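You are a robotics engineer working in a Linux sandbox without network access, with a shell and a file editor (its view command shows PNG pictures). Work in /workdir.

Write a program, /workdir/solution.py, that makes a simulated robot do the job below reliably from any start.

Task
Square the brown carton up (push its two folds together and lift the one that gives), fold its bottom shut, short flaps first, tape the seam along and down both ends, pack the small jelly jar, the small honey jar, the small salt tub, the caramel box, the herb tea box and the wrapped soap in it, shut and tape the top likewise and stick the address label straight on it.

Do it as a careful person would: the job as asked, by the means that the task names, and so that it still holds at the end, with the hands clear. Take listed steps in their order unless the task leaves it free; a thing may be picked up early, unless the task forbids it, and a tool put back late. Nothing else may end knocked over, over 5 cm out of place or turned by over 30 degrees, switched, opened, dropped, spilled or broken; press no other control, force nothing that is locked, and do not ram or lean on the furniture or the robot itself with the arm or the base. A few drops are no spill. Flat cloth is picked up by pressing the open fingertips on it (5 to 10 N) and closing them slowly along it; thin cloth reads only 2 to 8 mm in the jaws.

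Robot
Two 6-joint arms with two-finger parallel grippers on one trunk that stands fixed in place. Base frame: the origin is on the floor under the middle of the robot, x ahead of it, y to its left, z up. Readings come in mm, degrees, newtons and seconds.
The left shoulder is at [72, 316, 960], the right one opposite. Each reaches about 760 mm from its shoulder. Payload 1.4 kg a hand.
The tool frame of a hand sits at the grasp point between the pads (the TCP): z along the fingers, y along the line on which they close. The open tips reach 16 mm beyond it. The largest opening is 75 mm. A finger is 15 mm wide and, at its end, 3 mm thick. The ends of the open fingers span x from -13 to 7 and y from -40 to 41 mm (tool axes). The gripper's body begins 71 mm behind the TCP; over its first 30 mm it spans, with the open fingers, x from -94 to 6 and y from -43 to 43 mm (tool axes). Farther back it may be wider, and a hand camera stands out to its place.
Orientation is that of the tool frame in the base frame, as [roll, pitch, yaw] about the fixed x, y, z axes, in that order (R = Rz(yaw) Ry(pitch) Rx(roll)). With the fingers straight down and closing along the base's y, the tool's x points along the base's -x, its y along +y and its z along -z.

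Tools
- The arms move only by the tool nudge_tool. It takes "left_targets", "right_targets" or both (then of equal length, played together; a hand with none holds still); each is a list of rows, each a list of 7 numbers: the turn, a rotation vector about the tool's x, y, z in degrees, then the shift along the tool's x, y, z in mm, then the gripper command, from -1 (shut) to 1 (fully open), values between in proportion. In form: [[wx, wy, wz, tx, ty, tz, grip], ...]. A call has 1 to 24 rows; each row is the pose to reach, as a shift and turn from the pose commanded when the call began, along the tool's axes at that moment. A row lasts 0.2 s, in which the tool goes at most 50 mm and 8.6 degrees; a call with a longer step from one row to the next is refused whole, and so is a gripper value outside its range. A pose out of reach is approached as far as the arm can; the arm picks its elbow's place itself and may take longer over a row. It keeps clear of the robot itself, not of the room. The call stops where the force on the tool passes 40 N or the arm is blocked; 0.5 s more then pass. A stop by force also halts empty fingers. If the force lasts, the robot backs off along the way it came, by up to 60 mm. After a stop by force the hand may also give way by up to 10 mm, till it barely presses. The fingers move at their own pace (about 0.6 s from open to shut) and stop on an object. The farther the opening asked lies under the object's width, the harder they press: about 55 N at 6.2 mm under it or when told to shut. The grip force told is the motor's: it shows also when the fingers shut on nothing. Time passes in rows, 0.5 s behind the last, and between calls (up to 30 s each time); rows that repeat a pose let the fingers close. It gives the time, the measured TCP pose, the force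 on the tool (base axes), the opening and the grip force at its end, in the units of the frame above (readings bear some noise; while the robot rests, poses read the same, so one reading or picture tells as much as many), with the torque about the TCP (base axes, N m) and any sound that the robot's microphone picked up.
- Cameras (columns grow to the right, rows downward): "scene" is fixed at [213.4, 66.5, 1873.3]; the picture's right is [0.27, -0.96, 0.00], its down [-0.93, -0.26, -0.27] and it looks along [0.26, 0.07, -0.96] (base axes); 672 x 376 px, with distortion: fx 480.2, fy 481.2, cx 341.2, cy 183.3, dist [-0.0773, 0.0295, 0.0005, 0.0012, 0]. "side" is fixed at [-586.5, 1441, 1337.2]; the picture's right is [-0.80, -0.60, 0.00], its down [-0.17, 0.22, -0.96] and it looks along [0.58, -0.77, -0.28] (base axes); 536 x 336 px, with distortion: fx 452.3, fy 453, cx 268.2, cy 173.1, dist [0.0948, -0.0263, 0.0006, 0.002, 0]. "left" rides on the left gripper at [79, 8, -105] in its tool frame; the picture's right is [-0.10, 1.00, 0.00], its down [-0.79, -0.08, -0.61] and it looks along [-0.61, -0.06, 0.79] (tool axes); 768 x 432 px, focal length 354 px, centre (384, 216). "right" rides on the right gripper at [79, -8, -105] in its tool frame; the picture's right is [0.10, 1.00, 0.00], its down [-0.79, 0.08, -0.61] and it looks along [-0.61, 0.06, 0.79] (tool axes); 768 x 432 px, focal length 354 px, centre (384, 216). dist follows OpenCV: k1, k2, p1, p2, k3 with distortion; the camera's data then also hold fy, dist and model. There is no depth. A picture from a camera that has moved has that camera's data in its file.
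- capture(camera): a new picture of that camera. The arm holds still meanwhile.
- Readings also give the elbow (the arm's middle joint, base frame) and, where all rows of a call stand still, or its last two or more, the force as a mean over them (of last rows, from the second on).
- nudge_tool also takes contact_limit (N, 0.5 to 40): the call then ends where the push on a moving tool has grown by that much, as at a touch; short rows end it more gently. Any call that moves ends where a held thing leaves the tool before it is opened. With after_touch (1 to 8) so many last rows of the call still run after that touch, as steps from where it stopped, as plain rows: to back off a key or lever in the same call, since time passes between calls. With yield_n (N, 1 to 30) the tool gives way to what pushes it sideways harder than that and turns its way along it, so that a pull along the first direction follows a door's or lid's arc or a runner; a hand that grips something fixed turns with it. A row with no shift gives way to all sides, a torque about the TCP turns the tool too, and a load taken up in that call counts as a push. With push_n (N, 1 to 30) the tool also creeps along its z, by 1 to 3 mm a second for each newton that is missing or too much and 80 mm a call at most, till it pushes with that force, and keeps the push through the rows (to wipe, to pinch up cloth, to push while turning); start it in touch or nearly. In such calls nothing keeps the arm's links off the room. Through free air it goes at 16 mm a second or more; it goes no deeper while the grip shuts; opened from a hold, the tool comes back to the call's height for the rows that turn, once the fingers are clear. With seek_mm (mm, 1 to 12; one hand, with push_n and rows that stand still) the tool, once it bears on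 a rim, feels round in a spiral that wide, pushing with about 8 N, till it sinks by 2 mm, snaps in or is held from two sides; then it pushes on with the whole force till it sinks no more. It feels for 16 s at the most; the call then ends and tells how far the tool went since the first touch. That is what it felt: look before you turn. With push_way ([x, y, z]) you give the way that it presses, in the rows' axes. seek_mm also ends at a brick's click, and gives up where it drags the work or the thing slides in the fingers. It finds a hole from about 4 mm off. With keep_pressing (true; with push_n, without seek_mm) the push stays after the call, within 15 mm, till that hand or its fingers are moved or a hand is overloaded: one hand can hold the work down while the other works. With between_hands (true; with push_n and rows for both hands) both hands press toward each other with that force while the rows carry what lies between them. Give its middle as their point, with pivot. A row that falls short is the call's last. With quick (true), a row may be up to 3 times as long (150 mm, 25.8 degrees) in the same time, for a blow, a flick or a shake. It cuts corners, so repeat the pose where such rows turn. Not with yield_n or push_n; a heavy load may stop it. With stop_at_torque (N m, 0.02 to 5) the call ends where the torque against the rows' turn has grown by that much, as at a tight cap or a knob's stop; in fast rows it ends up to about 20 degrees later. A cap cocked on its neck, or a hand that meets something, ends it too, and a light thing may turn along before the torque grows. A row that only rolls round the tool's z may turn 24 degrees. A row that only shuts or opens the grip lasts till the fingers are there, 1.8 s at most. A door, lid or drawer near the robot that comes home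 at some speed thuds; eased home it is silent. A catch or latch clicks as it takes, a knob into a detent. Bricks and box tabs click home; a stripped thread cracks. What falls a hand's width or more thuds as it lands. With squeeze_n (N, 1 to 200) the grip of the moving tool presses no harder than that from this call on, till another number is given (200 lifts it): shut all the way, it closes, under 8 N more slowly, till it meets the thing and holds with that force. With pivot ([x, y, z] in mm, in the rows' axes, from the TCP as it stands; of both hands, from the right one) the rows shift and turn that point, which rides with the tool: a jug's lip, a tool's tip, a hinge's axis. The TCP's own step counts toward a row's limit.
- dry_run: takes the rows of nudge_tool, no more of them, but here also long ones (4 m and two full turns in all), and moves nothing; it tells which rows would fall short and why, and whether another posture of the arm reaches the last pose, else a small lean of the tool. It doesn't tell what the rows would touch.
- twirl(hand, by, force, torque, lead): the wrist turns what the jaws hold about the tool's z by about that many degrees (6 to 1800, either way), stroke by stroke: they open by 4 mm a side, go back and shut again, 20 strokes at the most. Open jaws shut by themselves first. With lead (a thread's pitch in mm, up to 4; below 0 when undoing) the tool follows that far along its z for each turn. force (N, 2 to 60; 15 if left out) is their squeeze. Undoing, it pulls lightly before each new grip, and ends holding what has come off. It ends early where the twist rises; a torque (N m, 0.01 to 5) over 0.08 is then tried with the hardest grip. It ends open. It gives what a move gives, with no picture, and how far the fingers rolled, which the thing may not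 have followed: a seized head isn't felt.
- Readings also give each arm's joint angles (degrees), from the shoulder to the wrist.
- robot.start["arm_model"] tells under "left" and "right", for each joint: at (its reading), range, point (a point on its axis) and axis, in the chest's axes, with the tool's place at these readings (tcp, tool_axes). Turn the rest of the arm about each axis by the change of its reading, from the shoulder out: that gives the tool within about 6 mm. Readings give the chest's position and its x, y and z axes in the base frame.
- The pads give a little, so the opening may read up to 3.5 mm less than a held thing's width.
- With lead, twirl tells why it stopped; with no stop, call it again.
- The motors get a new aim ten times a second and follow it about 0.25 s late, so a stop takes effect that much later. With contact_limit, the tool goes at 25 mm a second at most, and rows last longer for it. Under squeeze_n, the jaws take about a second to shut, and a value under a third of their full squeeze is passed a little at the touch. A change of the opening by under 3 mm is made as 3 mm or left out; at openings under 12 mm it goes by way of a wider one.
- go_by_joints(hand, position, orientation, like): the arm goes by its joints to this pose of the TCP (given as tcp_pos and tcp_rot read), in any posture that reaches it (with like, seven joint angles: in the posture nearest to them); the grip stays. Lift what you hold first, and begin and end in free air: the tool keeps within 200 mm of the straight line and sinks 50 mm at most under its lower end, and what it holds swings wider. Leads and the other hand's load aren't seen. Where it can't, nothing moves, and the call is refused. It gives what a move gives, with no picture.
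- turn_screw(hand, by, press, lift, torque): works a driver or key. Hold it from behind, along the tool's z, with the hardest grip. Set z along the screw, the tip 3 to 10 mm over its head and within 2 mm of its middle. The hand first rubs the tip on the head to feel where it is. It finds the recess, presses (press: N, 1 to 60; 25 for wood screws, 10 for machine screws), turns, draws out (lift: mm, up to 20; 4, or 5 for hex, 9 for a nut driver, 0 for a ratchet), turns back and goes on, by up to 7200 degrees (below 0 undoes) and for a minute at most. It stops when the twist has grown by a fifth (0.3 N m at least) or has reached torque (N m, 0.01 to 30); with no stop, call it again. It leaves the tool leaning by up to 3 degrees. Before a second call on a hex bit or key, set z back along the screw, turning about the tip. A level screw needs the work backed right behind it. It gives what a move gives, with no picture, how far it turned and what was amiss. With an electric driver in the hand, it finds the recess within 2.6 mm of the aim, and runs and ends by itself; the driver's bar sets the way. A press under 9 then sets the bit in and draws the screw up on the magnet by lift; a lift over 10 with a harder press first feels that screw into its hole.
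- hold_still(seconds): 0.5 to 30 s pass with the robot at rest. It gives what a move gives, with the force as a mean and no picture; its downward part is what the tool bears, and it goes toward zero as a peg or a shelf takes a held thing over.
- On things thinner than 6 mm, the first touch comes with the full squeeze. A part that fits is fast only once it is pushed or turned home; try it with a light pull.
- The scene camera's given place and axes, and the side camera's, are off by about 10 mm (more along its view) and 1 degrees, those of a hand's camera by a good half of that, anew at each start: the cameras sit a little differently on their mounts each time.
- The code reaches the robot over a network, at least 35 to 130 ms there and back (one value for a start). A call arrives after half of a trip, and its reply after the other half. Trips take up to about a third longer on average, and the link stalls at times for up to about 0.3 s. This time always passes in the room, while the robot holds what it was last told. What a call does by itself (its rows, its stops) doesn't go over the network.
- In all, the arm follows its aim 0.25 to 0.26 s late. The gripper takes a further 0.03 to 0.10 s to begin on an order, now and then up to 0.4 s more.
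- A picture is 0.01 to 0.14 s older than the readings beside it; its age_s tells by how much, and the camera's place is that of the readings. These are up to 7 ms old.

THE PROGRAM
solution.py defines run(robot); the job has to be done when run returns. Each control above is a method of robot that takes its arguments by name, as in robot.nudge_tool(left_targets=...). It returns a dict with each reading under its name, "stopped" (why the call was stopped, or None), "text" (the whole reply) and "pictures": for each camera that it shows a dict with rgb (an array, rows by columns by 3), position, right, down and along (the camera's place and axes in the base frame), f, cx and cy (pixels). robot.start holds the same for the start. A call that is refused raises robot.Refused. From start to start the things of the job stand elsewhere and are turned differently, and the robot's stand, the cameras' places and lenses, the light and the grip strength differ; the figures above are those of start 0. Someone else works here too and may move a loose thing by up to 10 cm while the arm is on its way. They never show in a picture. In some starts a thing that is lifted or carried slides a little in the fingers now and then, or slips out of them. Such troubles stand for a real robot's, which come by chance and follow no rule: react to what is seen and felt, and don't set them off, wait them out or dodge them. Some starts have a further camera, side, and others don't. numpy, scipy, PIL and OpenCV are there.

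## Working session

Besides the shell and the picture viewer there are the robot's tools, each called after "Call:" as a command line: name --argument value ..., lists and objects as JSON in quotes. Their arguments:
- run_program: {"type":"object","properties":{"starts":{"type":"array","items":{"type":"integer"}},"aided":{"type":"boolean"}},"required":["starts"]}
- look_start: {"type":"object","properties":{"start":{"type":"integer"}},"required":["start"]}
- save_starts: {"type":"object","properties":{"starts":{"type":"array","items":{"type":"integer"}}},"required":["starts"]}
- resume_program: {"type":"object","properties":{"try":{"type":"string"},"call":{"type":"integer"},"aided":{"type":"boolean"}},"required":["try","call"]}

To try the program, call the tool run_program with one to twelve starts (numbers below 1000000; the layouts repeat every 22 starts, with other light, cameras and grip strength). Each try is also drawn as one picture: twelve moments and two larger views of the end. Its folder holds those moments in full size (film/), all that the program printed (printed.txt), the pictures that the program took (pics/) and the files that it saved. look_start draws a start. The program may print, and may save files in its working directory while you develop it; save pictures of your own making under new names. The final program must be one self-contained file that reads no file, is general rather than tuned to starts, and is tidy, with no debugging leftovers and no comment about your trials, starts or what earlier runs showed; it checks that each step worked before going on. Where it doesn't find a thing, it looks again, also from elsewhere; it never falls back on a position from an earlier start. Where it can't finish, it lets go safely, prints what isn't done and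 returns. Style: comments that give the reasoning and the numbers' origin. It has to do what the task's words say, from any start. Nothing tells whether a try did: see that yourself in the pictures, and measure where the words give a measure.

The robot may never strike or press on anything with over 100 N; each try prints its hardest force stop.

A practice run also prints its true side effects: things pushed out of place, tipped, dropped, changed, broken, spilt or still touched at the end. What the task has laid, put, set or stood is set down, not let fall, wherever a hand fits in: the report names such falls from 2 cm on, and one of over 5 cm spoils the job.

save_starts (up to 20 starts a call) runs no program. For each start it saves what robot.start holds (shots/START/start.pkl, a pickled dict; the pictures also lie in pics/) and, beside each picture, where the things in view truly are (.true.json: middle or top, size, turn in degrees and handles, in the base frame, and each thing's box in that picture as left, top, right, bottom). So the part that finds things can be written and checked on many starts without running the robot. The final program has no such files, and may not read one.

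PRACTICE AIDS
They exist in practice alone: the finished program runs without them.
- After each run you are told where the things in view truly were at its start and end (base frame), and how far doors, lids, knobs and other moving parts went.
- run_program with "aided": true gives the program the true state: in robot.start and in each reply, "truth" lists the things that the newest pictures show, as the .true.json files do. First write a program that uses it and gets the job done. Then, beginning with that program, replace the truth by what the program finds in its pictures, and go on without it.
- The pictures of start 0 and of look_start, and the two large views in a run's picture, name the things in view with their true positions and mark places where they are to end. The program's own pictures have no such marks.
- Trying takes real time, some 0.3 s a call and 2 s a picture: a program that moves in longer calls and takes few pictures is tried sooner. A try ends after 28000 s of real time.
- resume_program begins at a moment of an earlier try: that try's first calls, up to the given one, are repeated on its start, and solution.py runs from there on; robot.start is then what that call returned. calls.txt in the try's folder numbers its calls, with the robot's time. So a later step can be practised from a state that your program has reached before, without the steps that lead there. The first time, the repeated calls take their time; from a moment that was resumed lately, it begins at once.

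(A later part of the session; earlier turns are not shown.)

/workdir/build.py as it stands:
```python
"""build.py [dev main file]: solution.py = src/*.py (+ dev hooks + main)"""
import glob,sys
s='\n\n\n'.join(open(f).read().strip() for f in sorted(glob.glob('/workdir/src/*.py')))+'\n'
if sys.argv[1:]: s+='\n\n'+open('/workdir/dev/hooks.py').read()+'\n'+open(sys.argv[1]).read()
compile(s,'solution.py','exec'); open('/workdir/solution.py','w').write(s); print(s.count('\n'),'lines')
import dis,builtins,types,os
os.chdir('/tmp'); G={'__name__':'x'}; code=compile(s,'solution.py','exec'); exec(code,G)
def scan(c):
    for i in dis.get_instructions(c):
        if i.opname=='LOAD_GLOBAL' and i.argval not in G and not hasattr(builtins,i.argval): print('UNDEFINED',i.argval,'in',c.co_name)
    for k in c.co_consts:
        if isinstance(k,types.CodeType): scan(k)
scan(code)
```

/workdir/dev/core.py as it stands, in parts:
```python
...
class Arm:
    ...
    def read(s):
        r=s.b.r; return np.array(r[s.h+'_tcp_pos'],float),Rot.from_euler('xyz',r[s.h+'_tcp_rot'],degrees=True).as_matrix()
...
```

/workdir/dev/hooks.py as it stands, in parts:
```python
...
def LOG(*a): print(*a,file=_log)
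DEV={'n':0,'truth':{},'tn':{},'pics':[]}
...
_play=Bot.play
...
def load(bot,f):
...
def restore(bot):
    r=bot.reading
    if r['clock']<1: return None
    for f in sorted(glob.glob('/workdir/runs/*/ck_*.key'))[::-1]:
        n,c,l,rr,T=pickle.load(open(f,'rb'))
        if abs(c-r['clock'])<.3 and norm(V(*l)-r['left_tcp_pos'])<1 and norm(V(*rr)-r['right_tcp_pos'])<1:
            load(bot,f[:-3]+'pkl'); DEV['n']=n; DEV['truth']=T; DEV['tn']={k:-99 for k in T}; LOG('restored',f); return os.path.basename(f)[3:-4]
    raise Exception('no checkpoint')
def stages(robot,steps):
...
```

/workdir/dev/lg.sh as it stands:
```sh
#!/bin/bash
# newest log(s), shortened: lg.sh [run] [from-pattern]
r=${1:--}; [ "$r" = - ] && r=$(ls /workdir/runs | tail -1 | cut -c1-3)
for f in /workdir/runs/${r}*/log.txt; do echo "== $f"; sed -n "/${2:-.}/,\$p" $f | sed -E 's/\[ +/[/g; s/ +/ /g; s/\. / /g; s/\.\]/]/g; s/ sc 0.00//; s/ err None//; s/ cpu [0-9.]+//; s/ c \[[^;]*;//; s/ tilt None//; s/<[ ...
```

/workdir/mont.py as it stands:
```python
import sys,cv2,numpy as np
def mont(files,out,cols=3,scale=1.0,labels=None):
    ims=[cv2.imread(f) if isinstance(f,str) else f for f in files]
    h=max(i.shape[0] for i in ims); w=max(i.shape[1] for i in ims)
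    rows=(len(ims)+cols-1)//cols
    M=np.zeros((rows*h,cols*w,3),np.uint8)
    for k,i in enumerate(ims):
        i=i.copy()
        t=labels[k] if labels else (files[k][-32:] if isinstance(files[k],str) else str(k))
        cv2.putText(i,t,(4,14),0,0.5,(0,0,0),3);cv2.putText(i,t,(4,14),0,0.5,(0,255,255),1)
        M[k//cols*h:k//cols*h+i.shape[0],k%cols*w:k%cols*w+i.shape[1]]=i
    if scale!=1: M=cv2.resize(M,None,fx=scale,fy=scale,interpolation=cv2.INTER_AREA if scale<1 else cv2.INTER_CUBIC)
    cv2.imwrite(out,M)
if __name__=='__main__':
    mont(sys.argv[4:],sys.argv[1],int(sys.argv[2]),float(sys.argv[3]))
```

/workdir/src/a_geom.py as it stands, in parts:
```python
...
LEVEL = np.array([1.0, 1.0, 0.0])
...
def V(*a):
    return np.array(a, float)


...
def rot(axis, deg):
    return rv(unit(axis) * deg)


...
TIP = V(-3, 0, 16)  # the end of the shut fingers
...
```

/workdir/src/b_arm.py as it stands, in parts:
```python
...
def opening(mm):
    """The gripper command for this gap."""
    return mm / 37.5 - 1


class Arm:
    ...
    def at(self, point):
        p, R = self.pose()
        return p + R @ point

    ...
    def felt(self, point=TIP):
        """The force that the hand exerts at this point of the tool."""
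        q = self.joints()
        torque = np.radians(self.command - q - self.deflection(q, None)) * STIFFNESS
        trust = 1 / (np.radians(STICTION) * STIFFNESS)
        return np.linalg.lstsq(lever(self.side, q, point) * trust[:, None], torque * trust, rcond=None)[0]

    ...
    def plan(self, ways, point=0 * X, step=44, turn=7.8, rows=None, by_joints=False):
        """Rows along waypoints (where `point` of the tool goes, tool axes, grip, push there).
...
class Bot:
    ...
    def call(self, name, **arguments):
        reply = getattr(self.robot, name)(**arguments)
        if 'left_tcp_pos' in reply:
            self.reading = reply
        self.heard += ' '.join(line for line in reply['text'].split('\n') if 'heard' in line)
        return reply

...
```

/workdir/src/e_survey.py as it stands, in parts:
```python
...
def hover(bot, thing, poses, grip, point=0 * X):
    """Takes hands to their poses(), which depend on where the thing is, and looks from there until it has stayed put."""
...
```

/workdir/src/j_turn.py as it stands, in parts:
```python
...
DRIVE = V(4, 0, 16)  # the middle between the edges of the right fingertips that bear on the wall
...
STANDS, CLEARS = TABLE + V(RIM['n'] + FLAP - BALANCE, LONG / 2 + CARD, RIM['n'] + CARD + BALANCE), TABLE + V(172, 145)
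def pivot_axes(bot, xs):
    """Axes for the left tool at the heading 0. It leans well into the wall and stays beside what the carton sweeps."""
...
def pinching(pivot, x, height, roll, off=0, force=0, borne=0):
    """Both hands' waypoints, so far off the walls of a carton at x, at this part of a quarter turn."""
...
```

```bash
cd /workdir; dev/lg.sh - "CKPT tnear"
```

```text
== /workdir/runs/072_start1/log.txt
CKPT tnear call 269 t 364
 r 270 [-140 2 -16] e [-2 2 0] p [0 0 0] L [-373 199 75]
beside 49.53041267190337 52.427883251908355 [490.7 -33.7 899 ] [0 -0.6 -0.8]
#271 t370 go | l [490 -33 933] e[0 0 -1] f[-0.2 -0.7 0.1] g0
#272 t372 brace | l [487 -36 906] e[-3 -2 7] f[0.3 -0.9 -20.2] g0
 roller [-140 2 -17] f [-0 -1 1] gun ('true', [-138.0, 4.0, -16.0], 91) [466, -26, 891] yaw -29.0; bb=90 fb=90 lb=90 rb=90 
 r 274 [-135 1 -17] e [-1 1 -1] p [0 -0 0] L [18 -4 7]
 r 275 [-131 6 -18] e [-9 6 -2] p [0 -0 0] L [19 -3 8]
 r 276 [-131 6 -18] e [-9 6 -2] p [1 -0 0] L [18 -3 7]
 r 277 [-131 3 -17] e [-5 3 -1] p [3 -1 1] L [19 -3 7]
 ! 278 heard: rip
 r 278 [-132 3 -17] e [-6 3 -1] p [5 -2 1] L [19 -3 7]
 r 279 [-130 2 -15] e [-4 2 1] p [9 -2 1] L [20 -2 8]
 ! 280 heard: rip
 r 280 [-129 4 -22] e [-3 4 8] p [9 -2 1] L [20 -1 8]
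 ! 281 heard: rip
 r 281 [-128 1 -41] e [-2 1 3] p [9 -2 1] L [20 -3 8]
 r 282 [-129 -0 -57] e [-3 -0 1] p [9 -2 0] L [20 -3 8]
 ! 283 heard: snap
 r 283 [-128 -4 -61] e [-2 -4 -3] p [9 -2 0] L [20 -3 8]
 r 284 [-131 3 -51] e [-5 3 7] p [9 -2 0] L [20 -2 8]
 r 285 [-140 4 -52] e [-4 4 6] p [0 0 0] L [19 -3 9]
 roller [-140 4 -52] f [-0 -2 1] gun ('true', [-141.0, 1.0, -53.0], 91) [466, -25, 891] yaw -29.0; bb=90 fb=90 lb=90 rb=90 
 r 287 [-158 -1 -50] e [-4 -1 -2] p [0 0 0] L [19 -3 9]
#288 t388 lift | l [491 -35 941] e[0 -2 -8] f[-0.6 1 1.8] g0
#289 t392 go | l [242 330 976] e[-2 0 1] f[-0.1 0.5 -2 ] g0
CKPT putgun call 289 t 392
#291 t403 go | r [591 -463 828] e[-1 -2 1] f[0.3 0.6 -0.2] g22
#292 t405 lay_gun | r [592 -464 729] e[1 -3 0] f[0.3 0.5 -1.3] g22 CLEAR-6
#293 t406 lay_gun | r [591 -465 726] e[-1 -4 -1] f[0.9 0.5 -1.4] g22
#294 t408 lay_gun | r [591 -466 727] e[-1 -5 0] f[1.3 0.6 -1.7] g75
#295 t409 lay_gun | r [588 -463 813] e[-3 -2 -4] f[0.1 -0 0.8] g75
#296 t412 go | l [306 234 985] e[-1 1 -2] f[0.2 -0.6 0.2] g75
#297 t417 go | r [306 -233 988] e[-1 0 1] f[0.7 0.3 -1.5] g75
 saw carton [468 -20 -29 87 89 87 89 88] moved 7 sup 0.84/315 sc 0.39 cin [462, -19, 891] yaw -29.0; bb=90 fb=90 lb=90 rb=90 ft=0 bw=92 lw=88
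CKPT turn call 300 t 417
#301 t420 go | l [524 79 848] e[1 -1 2] f[0 -0.5 -0.8] g44
 dq [-0.1 -0.6 -0 2.8 -0.2 -0.7]
#302 t424 go | r [412 -121 845] e[-1 -1 -1] f[0.4 0.8 0.7] g44
 saw carton [463 -18 -31 87 87 87 88 94] moved 5 sup 0.59/241 sc 0.39 cin [462, -19, 891] yaw -29.0; bb=90 fb=90 lb=90 rb=90 bt=2 ft=0 bw=92
#306 t427 pinch | l [504 56 831] e[-2 0 -5] f[0.6 -0.8 -0.5] g0 | r [418 -87 841] e[-1 0 0] f[5.4 3.2 -3.9] g44
#307 t429 pinch | l [501 52 832] e[-2 2 -5] f[-2.9 -4.8 0.1] g0 | r [419 -84 835] e[-3 -2 -6] f[3.8 5.6 -0.5] g44
 TRUE cin [462, -16, 891] yaw -31.0; bb=90 fb=90 lb=90 rb=90 bt=1 ft=0 bw=92
#309 t432 pinch | l [487 47 897] e[-13 -13 4] f[-0.3 -0.8 0.9] g0 | r [433 -62 919] e[9 12 20] f[-1.3 -1.6 1.5] g44
 TRUE cin [438, -15, 891] yaw -41.0; bb=90 fb=90 lb=90 rb=90 bw=92 lw=88 rw=88
#311 t435 pinch | l [491 57 856] e[-8 -12 9] f[-0.8 -1.6 -0 ] g0 | r [444 -57 921] e[20 9 69] f[0.6 2.1 -11.6] g42
 TRUE cin [444, -7, 891] yaw -41.0; bb=90 fb=90 lb=90 bt=8 bw=92 lw=88 rw=88
#313 t438 pinch | l [513 87 837] e[3 -2 3] f[-0.5 0.9 0.2] g0 | r [438 -72 919] e[25 13 78] f[-4.4 -6.1 -19.8] g42
 TRUE cin [442, -17, 894] yaw -41.0; bb=90 fb=90 lb=90 bt=0 bw=92 lw=88 rw=88
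#315 t441 pinch | l [511 89 836] e[0 -2 2] f[-0.3 1.1 0.5] g0 | r [429 -61 918] e[24 22 75] f[2.9 0.2 -8.6] g43
#316 t443 pinch | l [500 74 830] e[-2 0 -4] f[0 -0.5 -0.9] g0 | r [441 -49 917] e[26 18 74] f[7.3 4.3 -10.6] g43
#317 t445 pinch | l [502 71 831] e[2 2 -3] f[-3.1 -4.9 -0.1] g0 | r [446 -45 918] e[27 17 75] f[6.4 7 -8 ] g43
 TRUE cin [458, 4, 891] yaw -42.0; bb=90 fb=90 lb=90 rb=90 bt=4 bw=92 lw=88
#319 t448 pinch | l [483 62 870] e[-13 -17 5] f[-0.2 0.7 1.6] g0 | r [437 -39 906] e[17 16 33] f[-1.9 -2.1 -0.2] g44
 TRUE cin [436, -4, 891] yaw -42.0; bb=90 fb=90 lb=90 rb=90 bt=-0 bw=92 rw=88
#321 t451 pinch | l [494 81 806] e[-1 -7 9] f[-2.5 -2.7 -0.7] g0 | r [462 -33 911] e[42 15 107] f[1.2 2.5 -22.5] g42
 TRUE cin [459, 7, 893] yaw -41.0; bb=90 fb=90 lb=90 bt=19 bw=92 lw=88 rw=88
#323 t454 pinch | l [504 108 787] e[-1 1 2] f[0.9 -0.4 -0.4] g0 | r [470 -44 906] e[60 23 114] f[-3.6 -7.1 -28.6] g43
 TRUE cin [462, -3, 899] yaw -39.0; bb=90 fb=90 lb=90 bt=12 lt=0 bw=92 rw=88
#325 t455 pinch | l [511 119 833] e[-1 0 -1] f[0.1 0.7 0.6] g0 | r [438 -69 915] e[35 9 74] f[-5.4 -4.3 -18.9] g43
#326 t458 go | l [307 233 988] e[0 0 2] f[0.1 -0.1 -1.2] g75
#327 t461 go | r [304 -233 986] e[-2 0 -1] f[-0.8 -1 2.8] g75
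 saw carton [459 -32 -43 89 0 -1 5 -4] moved 52 sup 0.77/312 sc 0.56 cin [455, -36, 891] yaw -43.0; bb=90 fb=90 lb=90 rb=90 ft=6 lw=88 rw=88
CKPT end call 330 t 461
```

```bash
cd /workdir; ls runs/072_start1/pics | tail -22 | tr '\n' ' '; ls runs/072_start1/film; cat dev/vw.py | head -20
```

```text
349_scene.json 349_scene.png 351_scene.json 351_scene.png 353_scene.json 353_scene.png 355_scene.json 355_scene.png 359_scene.json 359_scene.png 361_scene.json 361_scene.png 363_scene.json 363_scene.png 365_scene.json 365_scene.png 369_scene.json 369_scene.png 370_left.json 370_left.png 371_right.json 371_right.png 00_294s.png
01_329s.png
02_347s.png
03_372s.png
04_406s.png
05_425s.png
06_429s.png
07_435s.png
08_445s.png
09_451s.png
10_454s.png
11_461s.png
import sys,glob,os,cv2
sys.path.insert(0,'/workdir')
from mont import mont
# usage: vw.py cols scale RUN[:start,start]|- patterns...   hand pictures are turned upright
cols=int(sys.argv[1]); sc=float(sys.argv[2]); run,_,st=sys.argv[3].partition(':')
if run=='-': run=max(int(os.path.basename(f).split('_')[0]) for f in glob.glob('/workdir/runs/*'))
runs=[f'/workdir/runs/{int(run):03d}_start{s}' for s in st.split(',')] if st else sorted(glob.glob('/workdir/runs/%03d_*'%int(run)))
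fs=[]
for r in runs:
    for p in sys.argv[4:] or ['pics/*']:
        p,_,sl=p.partition('@'); g=[f for f in sorted(glob.glob(r+'/'+p)) if f.endswith(('png','jpg'))]
        fs+=eval(f'g[{sl}]') if sl else g
if not sys.argv[4:]: fs=[f for f in fs if '/000_' not in f]
ims=[]
for f in fs:
    i=cv2.imread(f)
    if f.endswith(('left.png','right.png')): i=i[::-1,::-1].copy()
    ims.append(i)
mont(ims,'/workdir/v/a.png',cols,sc,[f.split('_start')[1].split('/')[0]+':'+os.path.basename(f)[:-4] for f in fs]); print(len(fs))
```

```bash
cd /workdir; python3 - <<'E'
import cv2,glob,sys
from mont import mont
fs=sorted(glob.glob('runs/072_start1/pics/*'))
fs=[f for f in fs if f.endswith('png')]
i=[k for k,f in enumerate(fs) if '349_' in f][0]
print([f[-14:] for f in fs[i-5:i+3]])
ims=[cv2.resize(cv2.imread(f)[40:260,260:560],None,fx=2,fy=2) if 'scene' in f else cv2.imread(f)[::-1,::-1].copy() for f in fs[i-3:i+3]]
mont(ims,'v/a.png',3,0.7)
E
```

```text
['s/340_left.png', '/341_right.png', '/344_scene.png', 's/345_left.png', '/346_right.png', '/349_scene.png', '/351_scene.png', '/353_scene.png']
```

View /workdir/v/a.png

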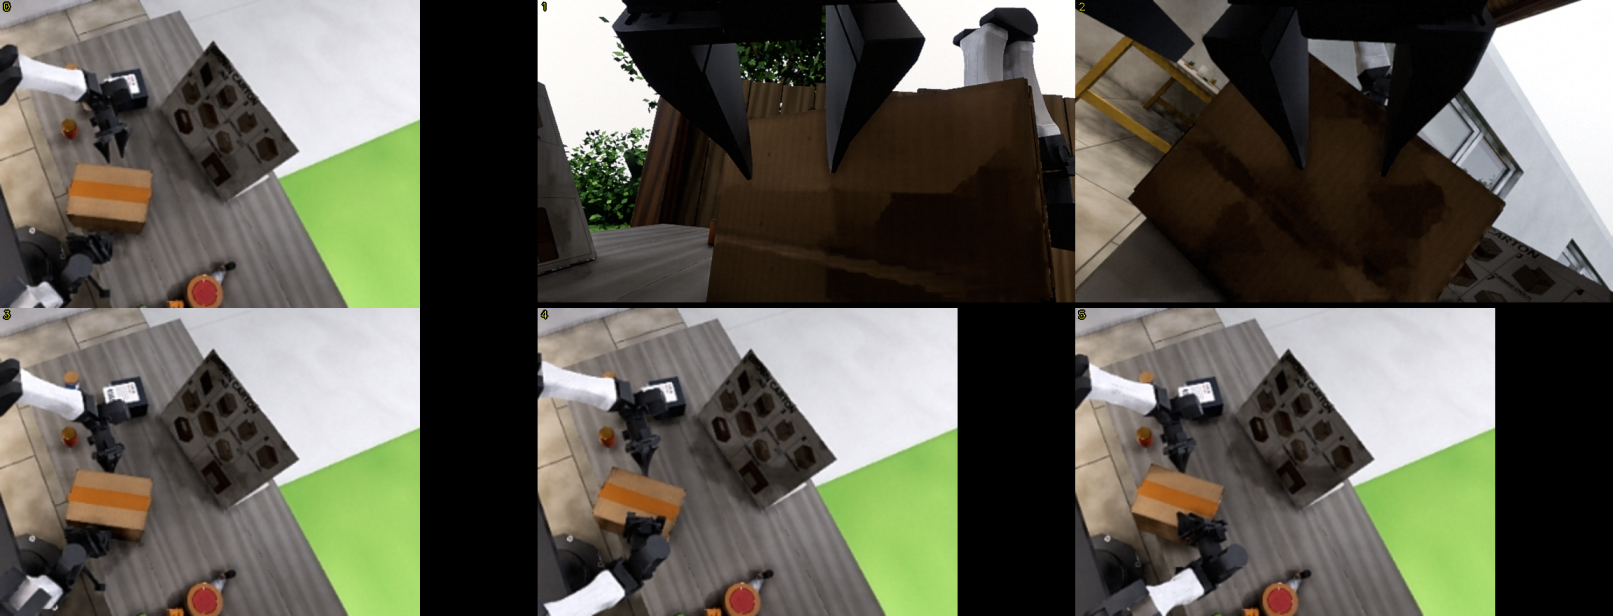

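```bash
cd /workdir
cat > dev/x.py <<'E'
def s_x(bot):
    L,R,carton=bot.left,bot.right,bot.carton
    goal=V(455,20,-30); pivot=pivot_axes(bot,(carton.x[:3],goal)); LOG(pivot.round(2))
    def pinch(*steps,rows=2):
        lefts,rights=zip(*[pinching(pivot,*step) for step in steps])
        _play(bot,{L:L.plan(lefts,TIP,rows=rows),R:R.plan(rights,DRIVE,rows=rows)})
        x=steps[-1][0]; M=rot(Z,x[2]); m=x*LEVEL+Z*steps[-1][1]
        bot.call('capture',camera='scene'); T=DEV['truth']; t=T.get('brown carton',{}); u=T.get('brown carton inside',{})
        LOG(steps[-1][1:],'L',((L.at(TIP)-m)@M).round(),(L.felt(TIP)@M).round(1),'R',((R.at(DRIVE)-m)@M).round(),(R.felt(DRIVE)@M).round(1),'wall',((V(*t['centre'])-m)@M).round(),t.get('yaw'),t.get('tilt'),'in',((V(*u['top'])-m)@M).round())
    hover(bot,carton,lambda:{arm:way[:2] for arm,way in zip(bot.arms,pinching(pivot,carton.x[:3],STANDS[0]+10,0,35))},opening(44),TIP)
    s=carton.x[:3].copy(); low=STANDS[0]
    pinch((s,low,0,18),(s,low,0,6)); pinch((s,low,0,-2,1)); pinch((s,low,0,0,5))
    for h in (8,16,28,42,55): pinch((s,low+h,0,0,5,.6))
    for r in (10,22,36,50): pinch((s,low+55,r,0,5,.6))
def run(robot): stages(robot,[('turn',s_x)])
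E
python3 build.py dev/x.py
```

```text
2238 lines
```

Call:
resume_program --try "072_start1" --call 300 --aided true

```text
start 1: the program crashed; ended at 418 s after 0 calls; force stops 0; side effects: none; picture: runs/073_start1/film.png
truly, at the start (base frame, mm): brown carton middle [539.0, -40.0, 722.0], turned -100.0 degrees; small jelly jar middle [438.0, 242.0, 751.0], turned -137.0 degrees; brown carton inside top [495.0, -32.0, 798.0], turned -100.0 degrees; small honey jar middle [545.0, 364.0, 751.0], turned -42.0 degrees; small salt tub middle [525.0, 496.0, 750.0], turned 70.0 degrees; caramel box middle [377.0, -52.0, 750.0], turned -107.0 degrees; herb tea box middle [419.0, -373.0, 752.0], turned -89.0 degrees; wrapped soap middle [419.0, -461.0, 737.0], turned -116.0 degrees; address label middle [659.0, 353.0, 795.0], turned -99.0 degrees; brown carton back bottom flap middle [427.0, -173.0, 731.0], turned to 0.0 degrees (shut 90.0, open 0.0); brown carton right bottom flap middle [425.0, -208.0, 724.0], turned to -0.0 degrees (shut 90.0, open 0.0); brown carton front bottom flap middle [452.0, -25.0, 722.0], turned to 0.0 degrees (shut 90.0, open 0.0); brown carton left bottom flap middle [461.0, 9.0, 728.0], turned to 0.0 degrees (shut 90.0, open 0.0); brown carton back wall middle [514.0, -188.0, 731.0], turned to 178.0 degrees (shut 90.0, open 0.0); brown carton left wall middle [545.0, -5.0, 728.0], turned to 2.0 degrees (shut 90.0, open 0.0); brown carton back top flap middle [602.0, -203.0, 731.0], turned to 0.0 degrees (shut 90.0, open 0.0)
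truly, at the end (base frame, mm): brown carton middle [425.0, -86.0, 846.0], turned -29.0 degrees; small jelly jar middle [439.0, 286.0, 751.0], turned -137.0 degrees; brown carton inside top [462.0, -19.0, 891.0], turned -29.0 degrees; small honey jar middle [545.0, 364.0, 751.0], turned -42.0 degrees; small salt tub middle [525.0, 496.0, 750.0], turned 70.0 degrees; caramel box middle [525.0, -397.0, 750.0], turned -106.0 degrees; herb tea box middle [419.0, -373.0, 752.0], turned -89.0 degrees; wrapped soap middle [419.0, -461.0, 737.0], turned -116.0 degrees; address label middle [659.0, 353.0, 795.0], turned -99.0 degrees; brown carton front bottom flap middle [443.0, -53.0, 897.0], turned to 90.3 degrees (shut 90.0, open 0.0); brown carton left wall middle [367.0, 33.0, 846.0], turned to 87.5 degrees (shut 90.0, open 0.0); brown carton left bottom flap middle [399.0, 14.0, 893.0], turned to 90.0 degrees (shut 90.0, open 0.0); brown carton back bottom flap middle [486.0, 12.0, 897.0], turned to 90.3 degrees (shut 90.0, open 0.0); brown carton front top flap middle [425.0, -86.0, 758.0], turned to 0.4 degrees (shut 90.0, open 0.0); brown carton right bottom flap middle [530.0, -55.0, 893.0], turned to 90.0 degrees (shut 90.0, open 0.0); brown carton back wall middle [504.0, 45.0, 846.0], turned to 92.5 degrees (shut 90.0, open 0.0)
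truly, parts that move: brown carton back bottom flap turns from 90 (shut) to 0 (open) degrees: 0 at the start, 0 to 90.3 on the way, 90.3 at the end; brown carton right bottom flap turns from 90 (shut) to 0 (open) degrees: -0 at the start, -0 to 90 on the way, 90 at the end; brown carton front bottom flap turns from 90 (shut) to 0 (open) degrees: 0 at the start, 0 to 90.3 on the way, 90.3 at the end; brown carton left bottom flap turns from 90 (shut) to 0 (open) degrees: 0 at the start, 0 to 90 on the way, 90 at the end; brown carton back wall turns from 90 (shut) to 0 (open) degrees: 178 at the start, 92.5 to 178 on the way, 92.5 at the end; brown carton left wall turns from 90 (shut) to 0 (open) degrees: 2 at the start, 2 to 87.5 on the way, 87.5 at the end; brown carton back top flap turns from 90 (shut) to 0 (open) degrees: 0 at the start, 0 to 0 on the way, 0 at the end; brown carton left top flap turns from 90 (shut) to 0 (open) degrees: 0.3 at the start, 0.3 to 0.3 on the way, 0.3 at the end
Traceback (most recent call last):
  File "solution.py", line 2238, in run
    def run(robot): stages(robot,[('turn',s_x)])
                    ~~~~~~^^^^^^^^^^^^^^^^^^^^^^
  File "solution.py", line 2196, in stages
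    bot=Bot(robot); at=restore(bot)
                       ~~~~~~~^^^^^
  File "solution.py", line 2194, in restore
    raise Exception('no checkpoint')
Exception: no checkpoint
```

```bash
cd /workdir; dev/lg.sh | sed 's/np.float64//g'
```

```text
== /workdir/runs/073_start1/log.txt
```

```bash
cd /workdir; sed -n '296,304p' runs/072_start1/calls.txt; python3 -c "
import pickle;print(pickle.load(open('runs/072_start1/ck_turn.key','rb'))[:4])"; sed -i "s/if abs(c-r\['clock'\])<.3 and/if abs(c-r['clock'])<1.5 and/; s/for f in sorted(glob.glob('\/workdir\/runs\/\*\/ck_\*.key'))\[::-1\]:/for f in sorted(sorted(glob.glob('\/workdir\/runs\/*\/ck_*.key'))[::-1],key=lambda f:round(abs(pickle.load(open(f,'rb'))[1]-r['clock']),1)):/" dev/hooks.py; grep -n "ck_\*" -A3 dev/hooks.py; python3 build.py dev/x.py
```

```text
296 411.8 s nudge_tool
297 417.1 s nudge_tool
298 417.2 s capture
299 417.4 s capture
300 417.5 s capture
301 420.5 s nudge_tool
302 424.4 s nudge_tool
303 424.5 s capture
304 424.6 s capture
(300, 417.1, [302.0, 238.9, 1000.9], [300.2, -240.8, 1003.0])
81:    for f in sorted(sorted(glob.glob('/workdir/runs/*/ck_*.key'))[::-1],key=lambda f:round(abs(pickle.load(open(f,'rb'))[1]-r['clock']),1)):
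82-        n,c,l,rr,T=pickle.load(open(f,'rb'))
83-        if abs(c-r['clock'])<1.5 and norm(V(*l)-r['left_tcp_pos'])<1 and norm(V(*rr)-r['right_tcp_pos'])<1:
84-            load(bot,f[:-3]+'pkl'); DEV['n']=n; DEV['truth']=T; DEV['tn']={k:-99 for k in T}; LOG('restored',f); return os.path.basename(f)[3:-4]
2238 lines
```

Call:
resume_program --try "072_start1" --call 300 --aided true

```text
start 1: the program ran to its end; ended at 439 s after 29 calls; force stops 0; side effects: parcel back is still touched; picture: runs/074_start1/film.png
truly, at the start (base frame, mm): brown carton middle [539.0, -40.0, 722.0], turned -100.0 degrees; small jelly jar middle [438.0, 242.0, 751.0], turned -137.0 degrees; brown carton inside top [495.0, -32.0, 798.0], turned -100.0 degrees; small honey jar middle [545.0, 364.0, 751.0], turned -42.0 degrees; small salt tub middle [525.0, 496.0, 750.0], turned 70.0 degrees; caramel box middle [377.0, -52.0, 750.0], turned -107.0 degrees; herb tea box middle [419.0, -373.0, 752.0], turned -89.0 degrees; wrapped soap middle [419.0, -461.0, 737.0], turned -116.0 degrees; address label middle [659.0, 353.0, 795.0], turned -99.0 degrees; brown carton back bottom flap middle [427.0, -173.0, 731.0], turned to 0.0 degrees (shut 90.0, open 0.0); brown carton right bottom flap middle [425.0, -208.0, 724.0], turned to -0.0 degrees (shut 90.0, open 0.0); brown carton front bottom flap middle [452.0, -25.0, 722.0], turned to 0.0 degrees (shut 90.0, open 0.0); brown carton left bottom flap middle [461.0, 9.0, 728.0], turned to 0.0 degrees (shut 90.0, open 0.0); brown carton back wall middle [514.0, -188.0, 731.0], turned to 178.0 degrees (shut 90.0, open 0.0); brown carton left wall middle [545.0, -5.0, 728.0], turned to 2.0 degrees (shut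 90.0, open 0.0); brown carton back top flap middle [602.0, -203.0, 731.0], turned to 0.0 degrees (shut 90.0, open 0.0)
truly, at the end (base frame, mm): brown carton middle [379.0, -81.0, 846.0], turned -44.0 degrees; small jelly jar middle [439.0, 286.0, 751.0], turned -137.0 degrees; brown carton inside top [432.0, -26.0, 891.0], turned -44.0 degrees; small honey jar middle [545.0, 364.0, 751.0], turned -42.0 degrees; small salt tub middle [525.0, 496.0, 750.0], turned 70.0 degrees; caramel box middle [525.0, -397.0, 750.0], turned -106.0 degrees; herb tea box middle [419.0, -373.0, 752.0], turned -89.0 degrees; wrapped soap middle [419.0, -461.0, 737.0], turned -116.0 degrees; address label middle [659.0, 353.0, 795.0], turned -99.0 degrees; brown carton front bottom flap middle [405.0, -53.0, 897.0], turned to 90.3 degrees (shut 90.0, open 0.0); brown carton back bottom flap middle [464.0, -3.0, 897.0], turned to 90.3 degrees (shut 90.0, open 0.0); brown carton back wall middle [490.0, 25.0, 846.0], turned to 92.5 degrees (shut 90.0, open 0.0); brown carton right bottom flap middle [488.0, -78.0, 893.0], turned to 90.0 degrees (shut 90.0, open 0.0); brown carton left bottom flap middle [381.0, 23.0, 893.0], turned to 90.0 degrees (shut 90.0, open 0.0); brown carton right wall middle [515.0, -106.0, 846.0], turned to 87.5 degrees (shut 90.0, open 0.0); brown carton back top flap middle [490.0, 24.0, 758.0], turned to 1.0 degrees (shut 90.0, open 0.0)
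truly, parts that move: brown carton back bottom flap turns from 90 (shut) to 0 (open) degrees: 0 at the start, 0 to 90.3 on the way, 90.3 at the end; brown carton right bottom flap turns from 90 (shut) to 0 (open) degrees: -0 at the start, -0 to 90 on the way, 90 at the end; brown carton front bottom flap turns from 90 (shut) to 0 (open) degrees: 0 at the start, 0 to 90.3 on the way, 90.3 at the end; brown carton left bottom flap turns from 90 (shut) to 0 (open) degrees: 0 at the start, 0 to 90 on the way, 90 at the end; brown carton back wall turns from 90 (shut) to 0 (open) degrees: 178 at the start, 92.5 to 178 on the way, 92.5 at the end; brown carton left wall turns from 90 (shut) to 0 (open) degrees: 2 at the start, 2 to 87.5 on the way, 87.5 at the end; brown carton back top flap turns from 90 (shut) to 0 (open) degrees: 0 at the start, 0 to 1.6 on the way, 1 at the end; brown carton front top flap turns from 90 (shut) to 0 (open) degrees: 0.4 at the start, 0.3 to 0.4 on the way, 0.3 at the end
DONE 438
```

```bash
cd /workdir; dev/lg.sh | sed 's/np.float64//g'
```

```text
== /workdir/runs/074_start1/log.txt
restored /workdir/runs/072_start1/ck_turn.key
CKPT turn call 300 t 418
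[[-0.4 0.8 0.5]
 [0.3 0.6 -0.8]
 [-0.9 -0.2 -0.4]]
#301 t420 go | l [525 79 850] e[2 -1 3] f[0.3 -0.9 -0.9] g44
 dq [-0.2 -0.5 0.1 2.7 -0.2 -0.4]
#302 t424 go | r [411 -122 844] e[-2 -2 -2] f[0.9 1.1 0.4] g44
 saw carton [463 -18 -31 87 86 87 86 93] moved 5 sup 0.60/246 sc 0.39 cin [462, -19, 891] yaw -29.0; bb=90 fb=90 lb=90 rb=90 bt=2 ft=0 bw=92
((836.5), 0, 6) L [-3 83 -6] [0.3 -0 -0.2] R [0 -86 -1] [3.1 5.7 -4.2] wall [2 -78 9] -29.0 90 in [-1 -2 54]
((836.5), 0, -2, 1) L [-1 80 -3] [0.9 -2.2 -0.9] R [-0 -81 -4] [3 7.1 -3.9] wall [-1 -75 9] -31.0 90 in [-1 1 54]
((836.5), 0, 0, 5) L [-3 80 -5] [-0.2 -5.5 0.6] R [-1 -82 -7] [-0.3 5.5 0.6] wall [-3 -75 9] -31.0 90 in [-3 2 54]
((844.5), 0, 0, 5, 0.6) L [-1 82 -8] [-0.4 -5.5 1.5] R [1 -81 -1] [0 6.5 -0.1] wall [-3 -74 6] -32.0 90 in [-0 3 50]
((852.5), 0, 0, 5, 0.6) L [2 83 -3] [-0.7 -5.6 1.2] R [1 -80 1] [0.8 7.7 -1.3] wall [-4 -73 -6] -32.0 90 in [-1 3 38]
((864.5), 0, 0, 5, 0.6) L [2 82 -5] [-1.3 -5.4 1.4] R [1 -80 0] [0.6 7.3 -1 ] wall [-4 -73 -17] -32.0 90 in [-1 3 26]
((878.5), 0, 0, 5, 0.6) L [2 83 -3] [-0.9 -5.6 1.2] R [-1 -78 2] [0.5 6.2 -0.5] wall [-13 -72 -32] -37.0 89 in [-5 4 13]
((891.5), 0, 0, 5, 0.6) L [4 82 -3] [-1.5 -5.2 1.4] R [-5 -78 0] [1.3 5.9 -0.4] wall [-27 -69 -45] -42.0 86 in [-12 4 4]
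((891.5), 10, 0, 5, 0.6) L [4 82 -3] [-1.6 -5.1 1.4] R [-11 -76 -1] [-0.4 0.1 3.6] wall [-35 -66 -45] -45.0 86 in [-16 5 4]
((891.5), 22, 0, 5, 0.6) L [-1 60 1] [-2.3 -0.4 2.4] R [-2 -63 23] [0.2 0.7 0.4] wall [-41 -97 -45] -44.0 90 in [-22 -22 -0]
((891.5), 36, 0, 5, 0.6) L [-2 56 3] [-2.1 0.3 2.2] R [2 -63 23] [-0.3 -0.4 0.3] wall [-40 -97 -45] -44.0 90 in [-23 -23 -0]
((891.5), 50, 0, 5, 0.6) L [-2 56 3] [-1.8 0.3 2.2] R [3 -65 18] [-0.3 -1.3 0.9] wall [-40 -97 -45] -44.0 90 in [-23 -23 -0]
CKPT end call 329 t 438
```

```bash
cd /workdir; python3 - <<'E'
s=open('dev/x.py').read()
i=s.index("    for h in (8,16"); j=s.index("def run")
s=s[:i]+'''    for F in (7,9,11):
        pinch((s,low,0,0,F))
        for h in (8,16,16,16,0): pinch((s,low+h,0,0,F,.8*(h>0)))
'''+s[j:]
s=s.replace("steps[-1][1:],'L',((L.at(TIP)-m)@M).round(),(L.felt(TIP)@M).round(1),'R',((R.at(DRIVE)-m)@M).round(),(R.felt(DRIVE)@M).round(1),","round(steps[-1][1]-STANDS[0]),steps[-1][2:],'L',((L.at(TIP)-m)@M).round(),'R',((R.at(DRIVE)-m)@M).round(),")
open('dev/x.py','w').write(s)
E
python3 build.py dev/x.py; grep -h " stand" runs/059_start1/log.txt | cut -c1-150
```

```text
2239 lines
CKPT stand call 114 t 177
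#119 t182 stand<s_stand | l [384 130 853] e[ 7 -8  9] f[ 2.7 -0.3 -4.3] g45
#120 t183 stand<s_stand | l [418 132 820] e[-2  1 -2] f[ 2.3 -0.3 -1. ] g45
#121 t184 stand<s_stand | l [418 132 820] e[-1  1 -1] f[ 2.9 -0.5 -2.2] g3
#123 t191 stand<s_stand | l [389  41 959] e[ 7 -3 14] f[-1.2  0.2 -1.4] g2
#124 t192 stand<s_stand | l [389  38 959] e[ 7 -5 25] f[-0.3 -1.8 -4.9] g3
```

Call:
resume_program --try "072_start1" --call 300 --aided true

```text
start 1: the program ran to its end; ended at 449 s after 47 calls; force stops 0; side effects: parcel is still touched; parcel back is still touched; picture: runs/075_start1/film.png
truly, at the start (base frame, mm): brown carton middle [539.0, -40.0, 722.0], turned -100.0 degrees; small jelly jar middle [438.0, 242.0, 751.0], turned -137.0 degrees; brown carton inside top [495.0, -32.0, 798.0], turned -100.0 degrees; small honey jar middle [545.0, 364.0, 751.0], turned -42.0 degrees; small salt tub middle [525.0, 496.0, 750.0], turned 70.0 degrees; caramel box middle [377.0, -52.0, 750.0], turned -107.0 degrees; herb tea box middle [419.0, -373.0, 752.0], turned -89.0 degrees; wrapped soap middle [419.0, -461.0, 737.0], turned -116.0 degrees; address label middle [659.0, 353.0, 795.0], turned -99.0 degrees; brown carton back bottom flap middle [427.0, -173.0, 731.0], turned to 0.0 degrees (shut 90.0, open 0.0); brown carton right bottom flap middle [425.0, -208.0, 724.0], turned to -0.0 degrees (shut 90.0, open 0.0); brown carton front bottom flap middle [452.0, -25.0, 722.0], turned to 0.0 degrees (shut 90.0, open 0.0); brown carton left bottom flap middle [461.0, 9.0, 728.0], turned to 0.0 degrees (shut 90.0, open 0.0); brown carton back wall middle [514.0, -188.0, 731.0], turned to 178.0 degrees (shut 90.0, open 0.0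); brown carton left wall middle [545.0, -5.0, 728.0], turned to 2.0 degrees (shut 90.0, open 0.0); brown carton back top flap middle [602.0, -203.0, 731.0], turned to 0.0 degrees (shut 90.0, open 0.0)
truly, at the end (base frame, mm): brown carton middle [423.0, -73.0, 857.0], turned -34.0 degrees; small jelly jar middle [439.0, 286.0, 751.0], turned -137.0 degrees; brown carton inside top [467.0, -6.0, 896.0], turned -34.0 degrees; small honey jar middle [545.0, 364.0, 751.0], turned -42.0 degrees; small salt tub middle [525.0, 496.0, 750.0], turned 70.0 degrees; caramel box middle [525.0, -397.0, 750.0], turned -106.0 degrees; herb tea box middle [419.0, -373.0, 752.0], turned -89.0 degrees; wrapped soap middle [419.0, -461.0, 737.0], turned -116.0 degrees; address label middle [659.0, 353.0, 795.0], turned -99.0 degrees; brown carton back wall middle [513.0, 51.0, 846.0], turned to 92.5 degrees (shut 90.0, open 0.0); brown carton front bottom flap middle [446.0, -38.0, 905.0], turned to 90.2 degrees (shut 90.0, open 0.0); brown carton back top flap middle [509.0, 45.0, 758.0], turned to 1.1 degrees (shut 90.0, open 0.0); brown carton back bottom flap middle [494.0, 23.0, 899.0], turned to 90.2 degrees (shut 90.0, open 0.0); brown carton front top flap middle [420.0, -78.0, 769.0], turned to 0.4 degrees (shut 90.0, open 0.0); brown carton left bottom flap middle [408.0, 32.0, 898.0], turned to 89.9 degrees (shut 90.0, open 0.0); brown carton right bottom flap middle [532.0, -48.0, 898.0], turned to 89.9 degrees (shut 90.0, open 0.0)
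truly, parts that move: brown carton back bottom flap turns from 90 (shut) to 0 (open) degrees: 0 at the start, 0 to 90.3 on the way, 90.2 at the end; brown carton right bottom flap turns from 90 (shut) to 0 (open) degrees: -0 at the start, -0 to 90 on the way, 89.9 at the end; brown carton front bottom flap turns from 90 (shut) to 0 (open) degrees: 0 at the start, 0 to 90.3 on the way, 90.2 at the end; brown carton left bottom flap turns from 90 (shut) to 0 (open) degrees: 0 at the start, 0 to 90 on the way, 89.9 at the end; brown carton back wall turns from 90 (shut) to 0 (open) degrees: 178 at the start, 92.5 to 178 on the way, 92.5 at the end; brown carton left wall turns from 90 (shut) to 0 (open) degrees: 2 at the start, 2 to 87.5 on the way, 87.5 at the end; brown carton back top flap turns from 90 (shut) to 0 (open) degrees: 0 at the start, 0 to 1.6 on the way, 1.1 at the end; brown carton front top flap turns from 90 (shut) to 0 (open) degrees: 0.4 at the start, 0.4 to 0.4 on the way, 0.4 at the end
DONE 448
```

```bash
cd /workdir; dev/lg.sh - saw | sed 's/np.float64//g'
```

```text
== /workdir/runs/075_start1/log.txt
 saw carton [463 -18 -30 87 87 87 88 94] moved 5 sup 0.60/241 sc 0.39 cin [462, -19, 891] yaw -29.0; bb=90 fb=90 lb=90 rb=90 bt=2 ft=0 bw=92
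0 (0, 6) L [-3 83 -7] R [-1 -87 -3] wall [2 -78 10] -29.0 90 in [-0 -2 54]
0 (0, -2, 1) L [-0 80 -4] R [-2 -81 -6] wall [-1 -75 10] -30.0 90 in [-1 1 54]
0 (0, 0, 5) L [-2 80 -5] R [-1 -82 -7] wall [-4 -75 10] -30.0 90 in [-3 1 54]
0 (0, 0, 7) L [-1 81 -3] R [-0 -82 -7] wall [-1 -75 10] -30.0 89 in [-2 1 56]
8 (0, 0, 7, 0.8) L [-1 83 -7] R [2 -80 1] wall [-6 -72 12] -32.0 91 in [-3 5 54]
16 (0, 0, 7, 0.8) L [2 84 -7] R [1 -79 3] wall [-6 -72 16] -34.0 92 in [4 7 56]
16 (0, 0, 7, 0.8) L [2 84 -7] R [1 -79 3] wall [-5 -71 16] -34.0 92 in [5 6 56]
16 (0, 0, 7, 0.8) L [2 84 -7] R [1 -79 4] wall [-5 -71 16] -34.0 92 in [6 7 56]
0 (0, 0, 7, 0.0) L [3 84 -2] R [1 -79 2] wall [-1 -72 14] -32.0 90 in [-0 6 58]
0 (0, 0, 9) L [2 84 -5] R [1 -79 -1] wall [-3 -72 12] -32.0 91 in [-1 6 56]
8 (0, 0, 9, 0.8) L [-0 84 -11] R [2 -78 3] wall [-10 -70 14] -34.0 94 in [-6 9 54]
16 (0, 0, 9, 0.8) L [2 85 -7] R [2 -78 6] wall [-10 -70 18] -34.0 93 in [-5 10 58]
16 (0, 0, 9, 0.8) L [2 85 -7] R [2 -78 6] wall [-9 -69 18] -34.0 94 in [-5 10 58]
16 (0, 0, 9, 0.8) L [2 86 -7] R [2 -78 6] wall [-9 -69 18] -34.0 94 in [-5 10 58]
0 (0, 0, 9, 0.0) L [2 85 -4] R [0 -78 2] wall [-5 -71 18] -33.0 92 in [-2 8 58]
0 (0, 0, 11) L [1 85 -5] R [0 -79 1] wall [-7 -70 18] -33.0 93 in [-3 8 58]
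8 (0, 0, 11, 0.8) L [0 85 -13] R [1 -77 6] wall [-13 -68 18] -35.0 96 in [-6 12 54]
16 (0, 0, 11, 0.8) L [3 87 -8] R [-0 -76 8] wall [-11 -67 22] -35.0 95 in [-5 13 60]
16 (0, 0, 11, 0.8) L [3 87 -8] R [0 -76 8] wall [-11 -67 22] -35.0 95 in [-5 13 60]
16 (0, 0, 11, 0.8) L [4 87 -8] R [0 -76 8] wall [-11 -67 22] -35.0 95 in [-5 13 60]
0 (0, 0, 11, 0.0) L [3 87 -6] R [-1 -76 5] wall [-7 -68 20] -34.0 94 in [-3 12 60]
CKPT end call 347 t 448
```

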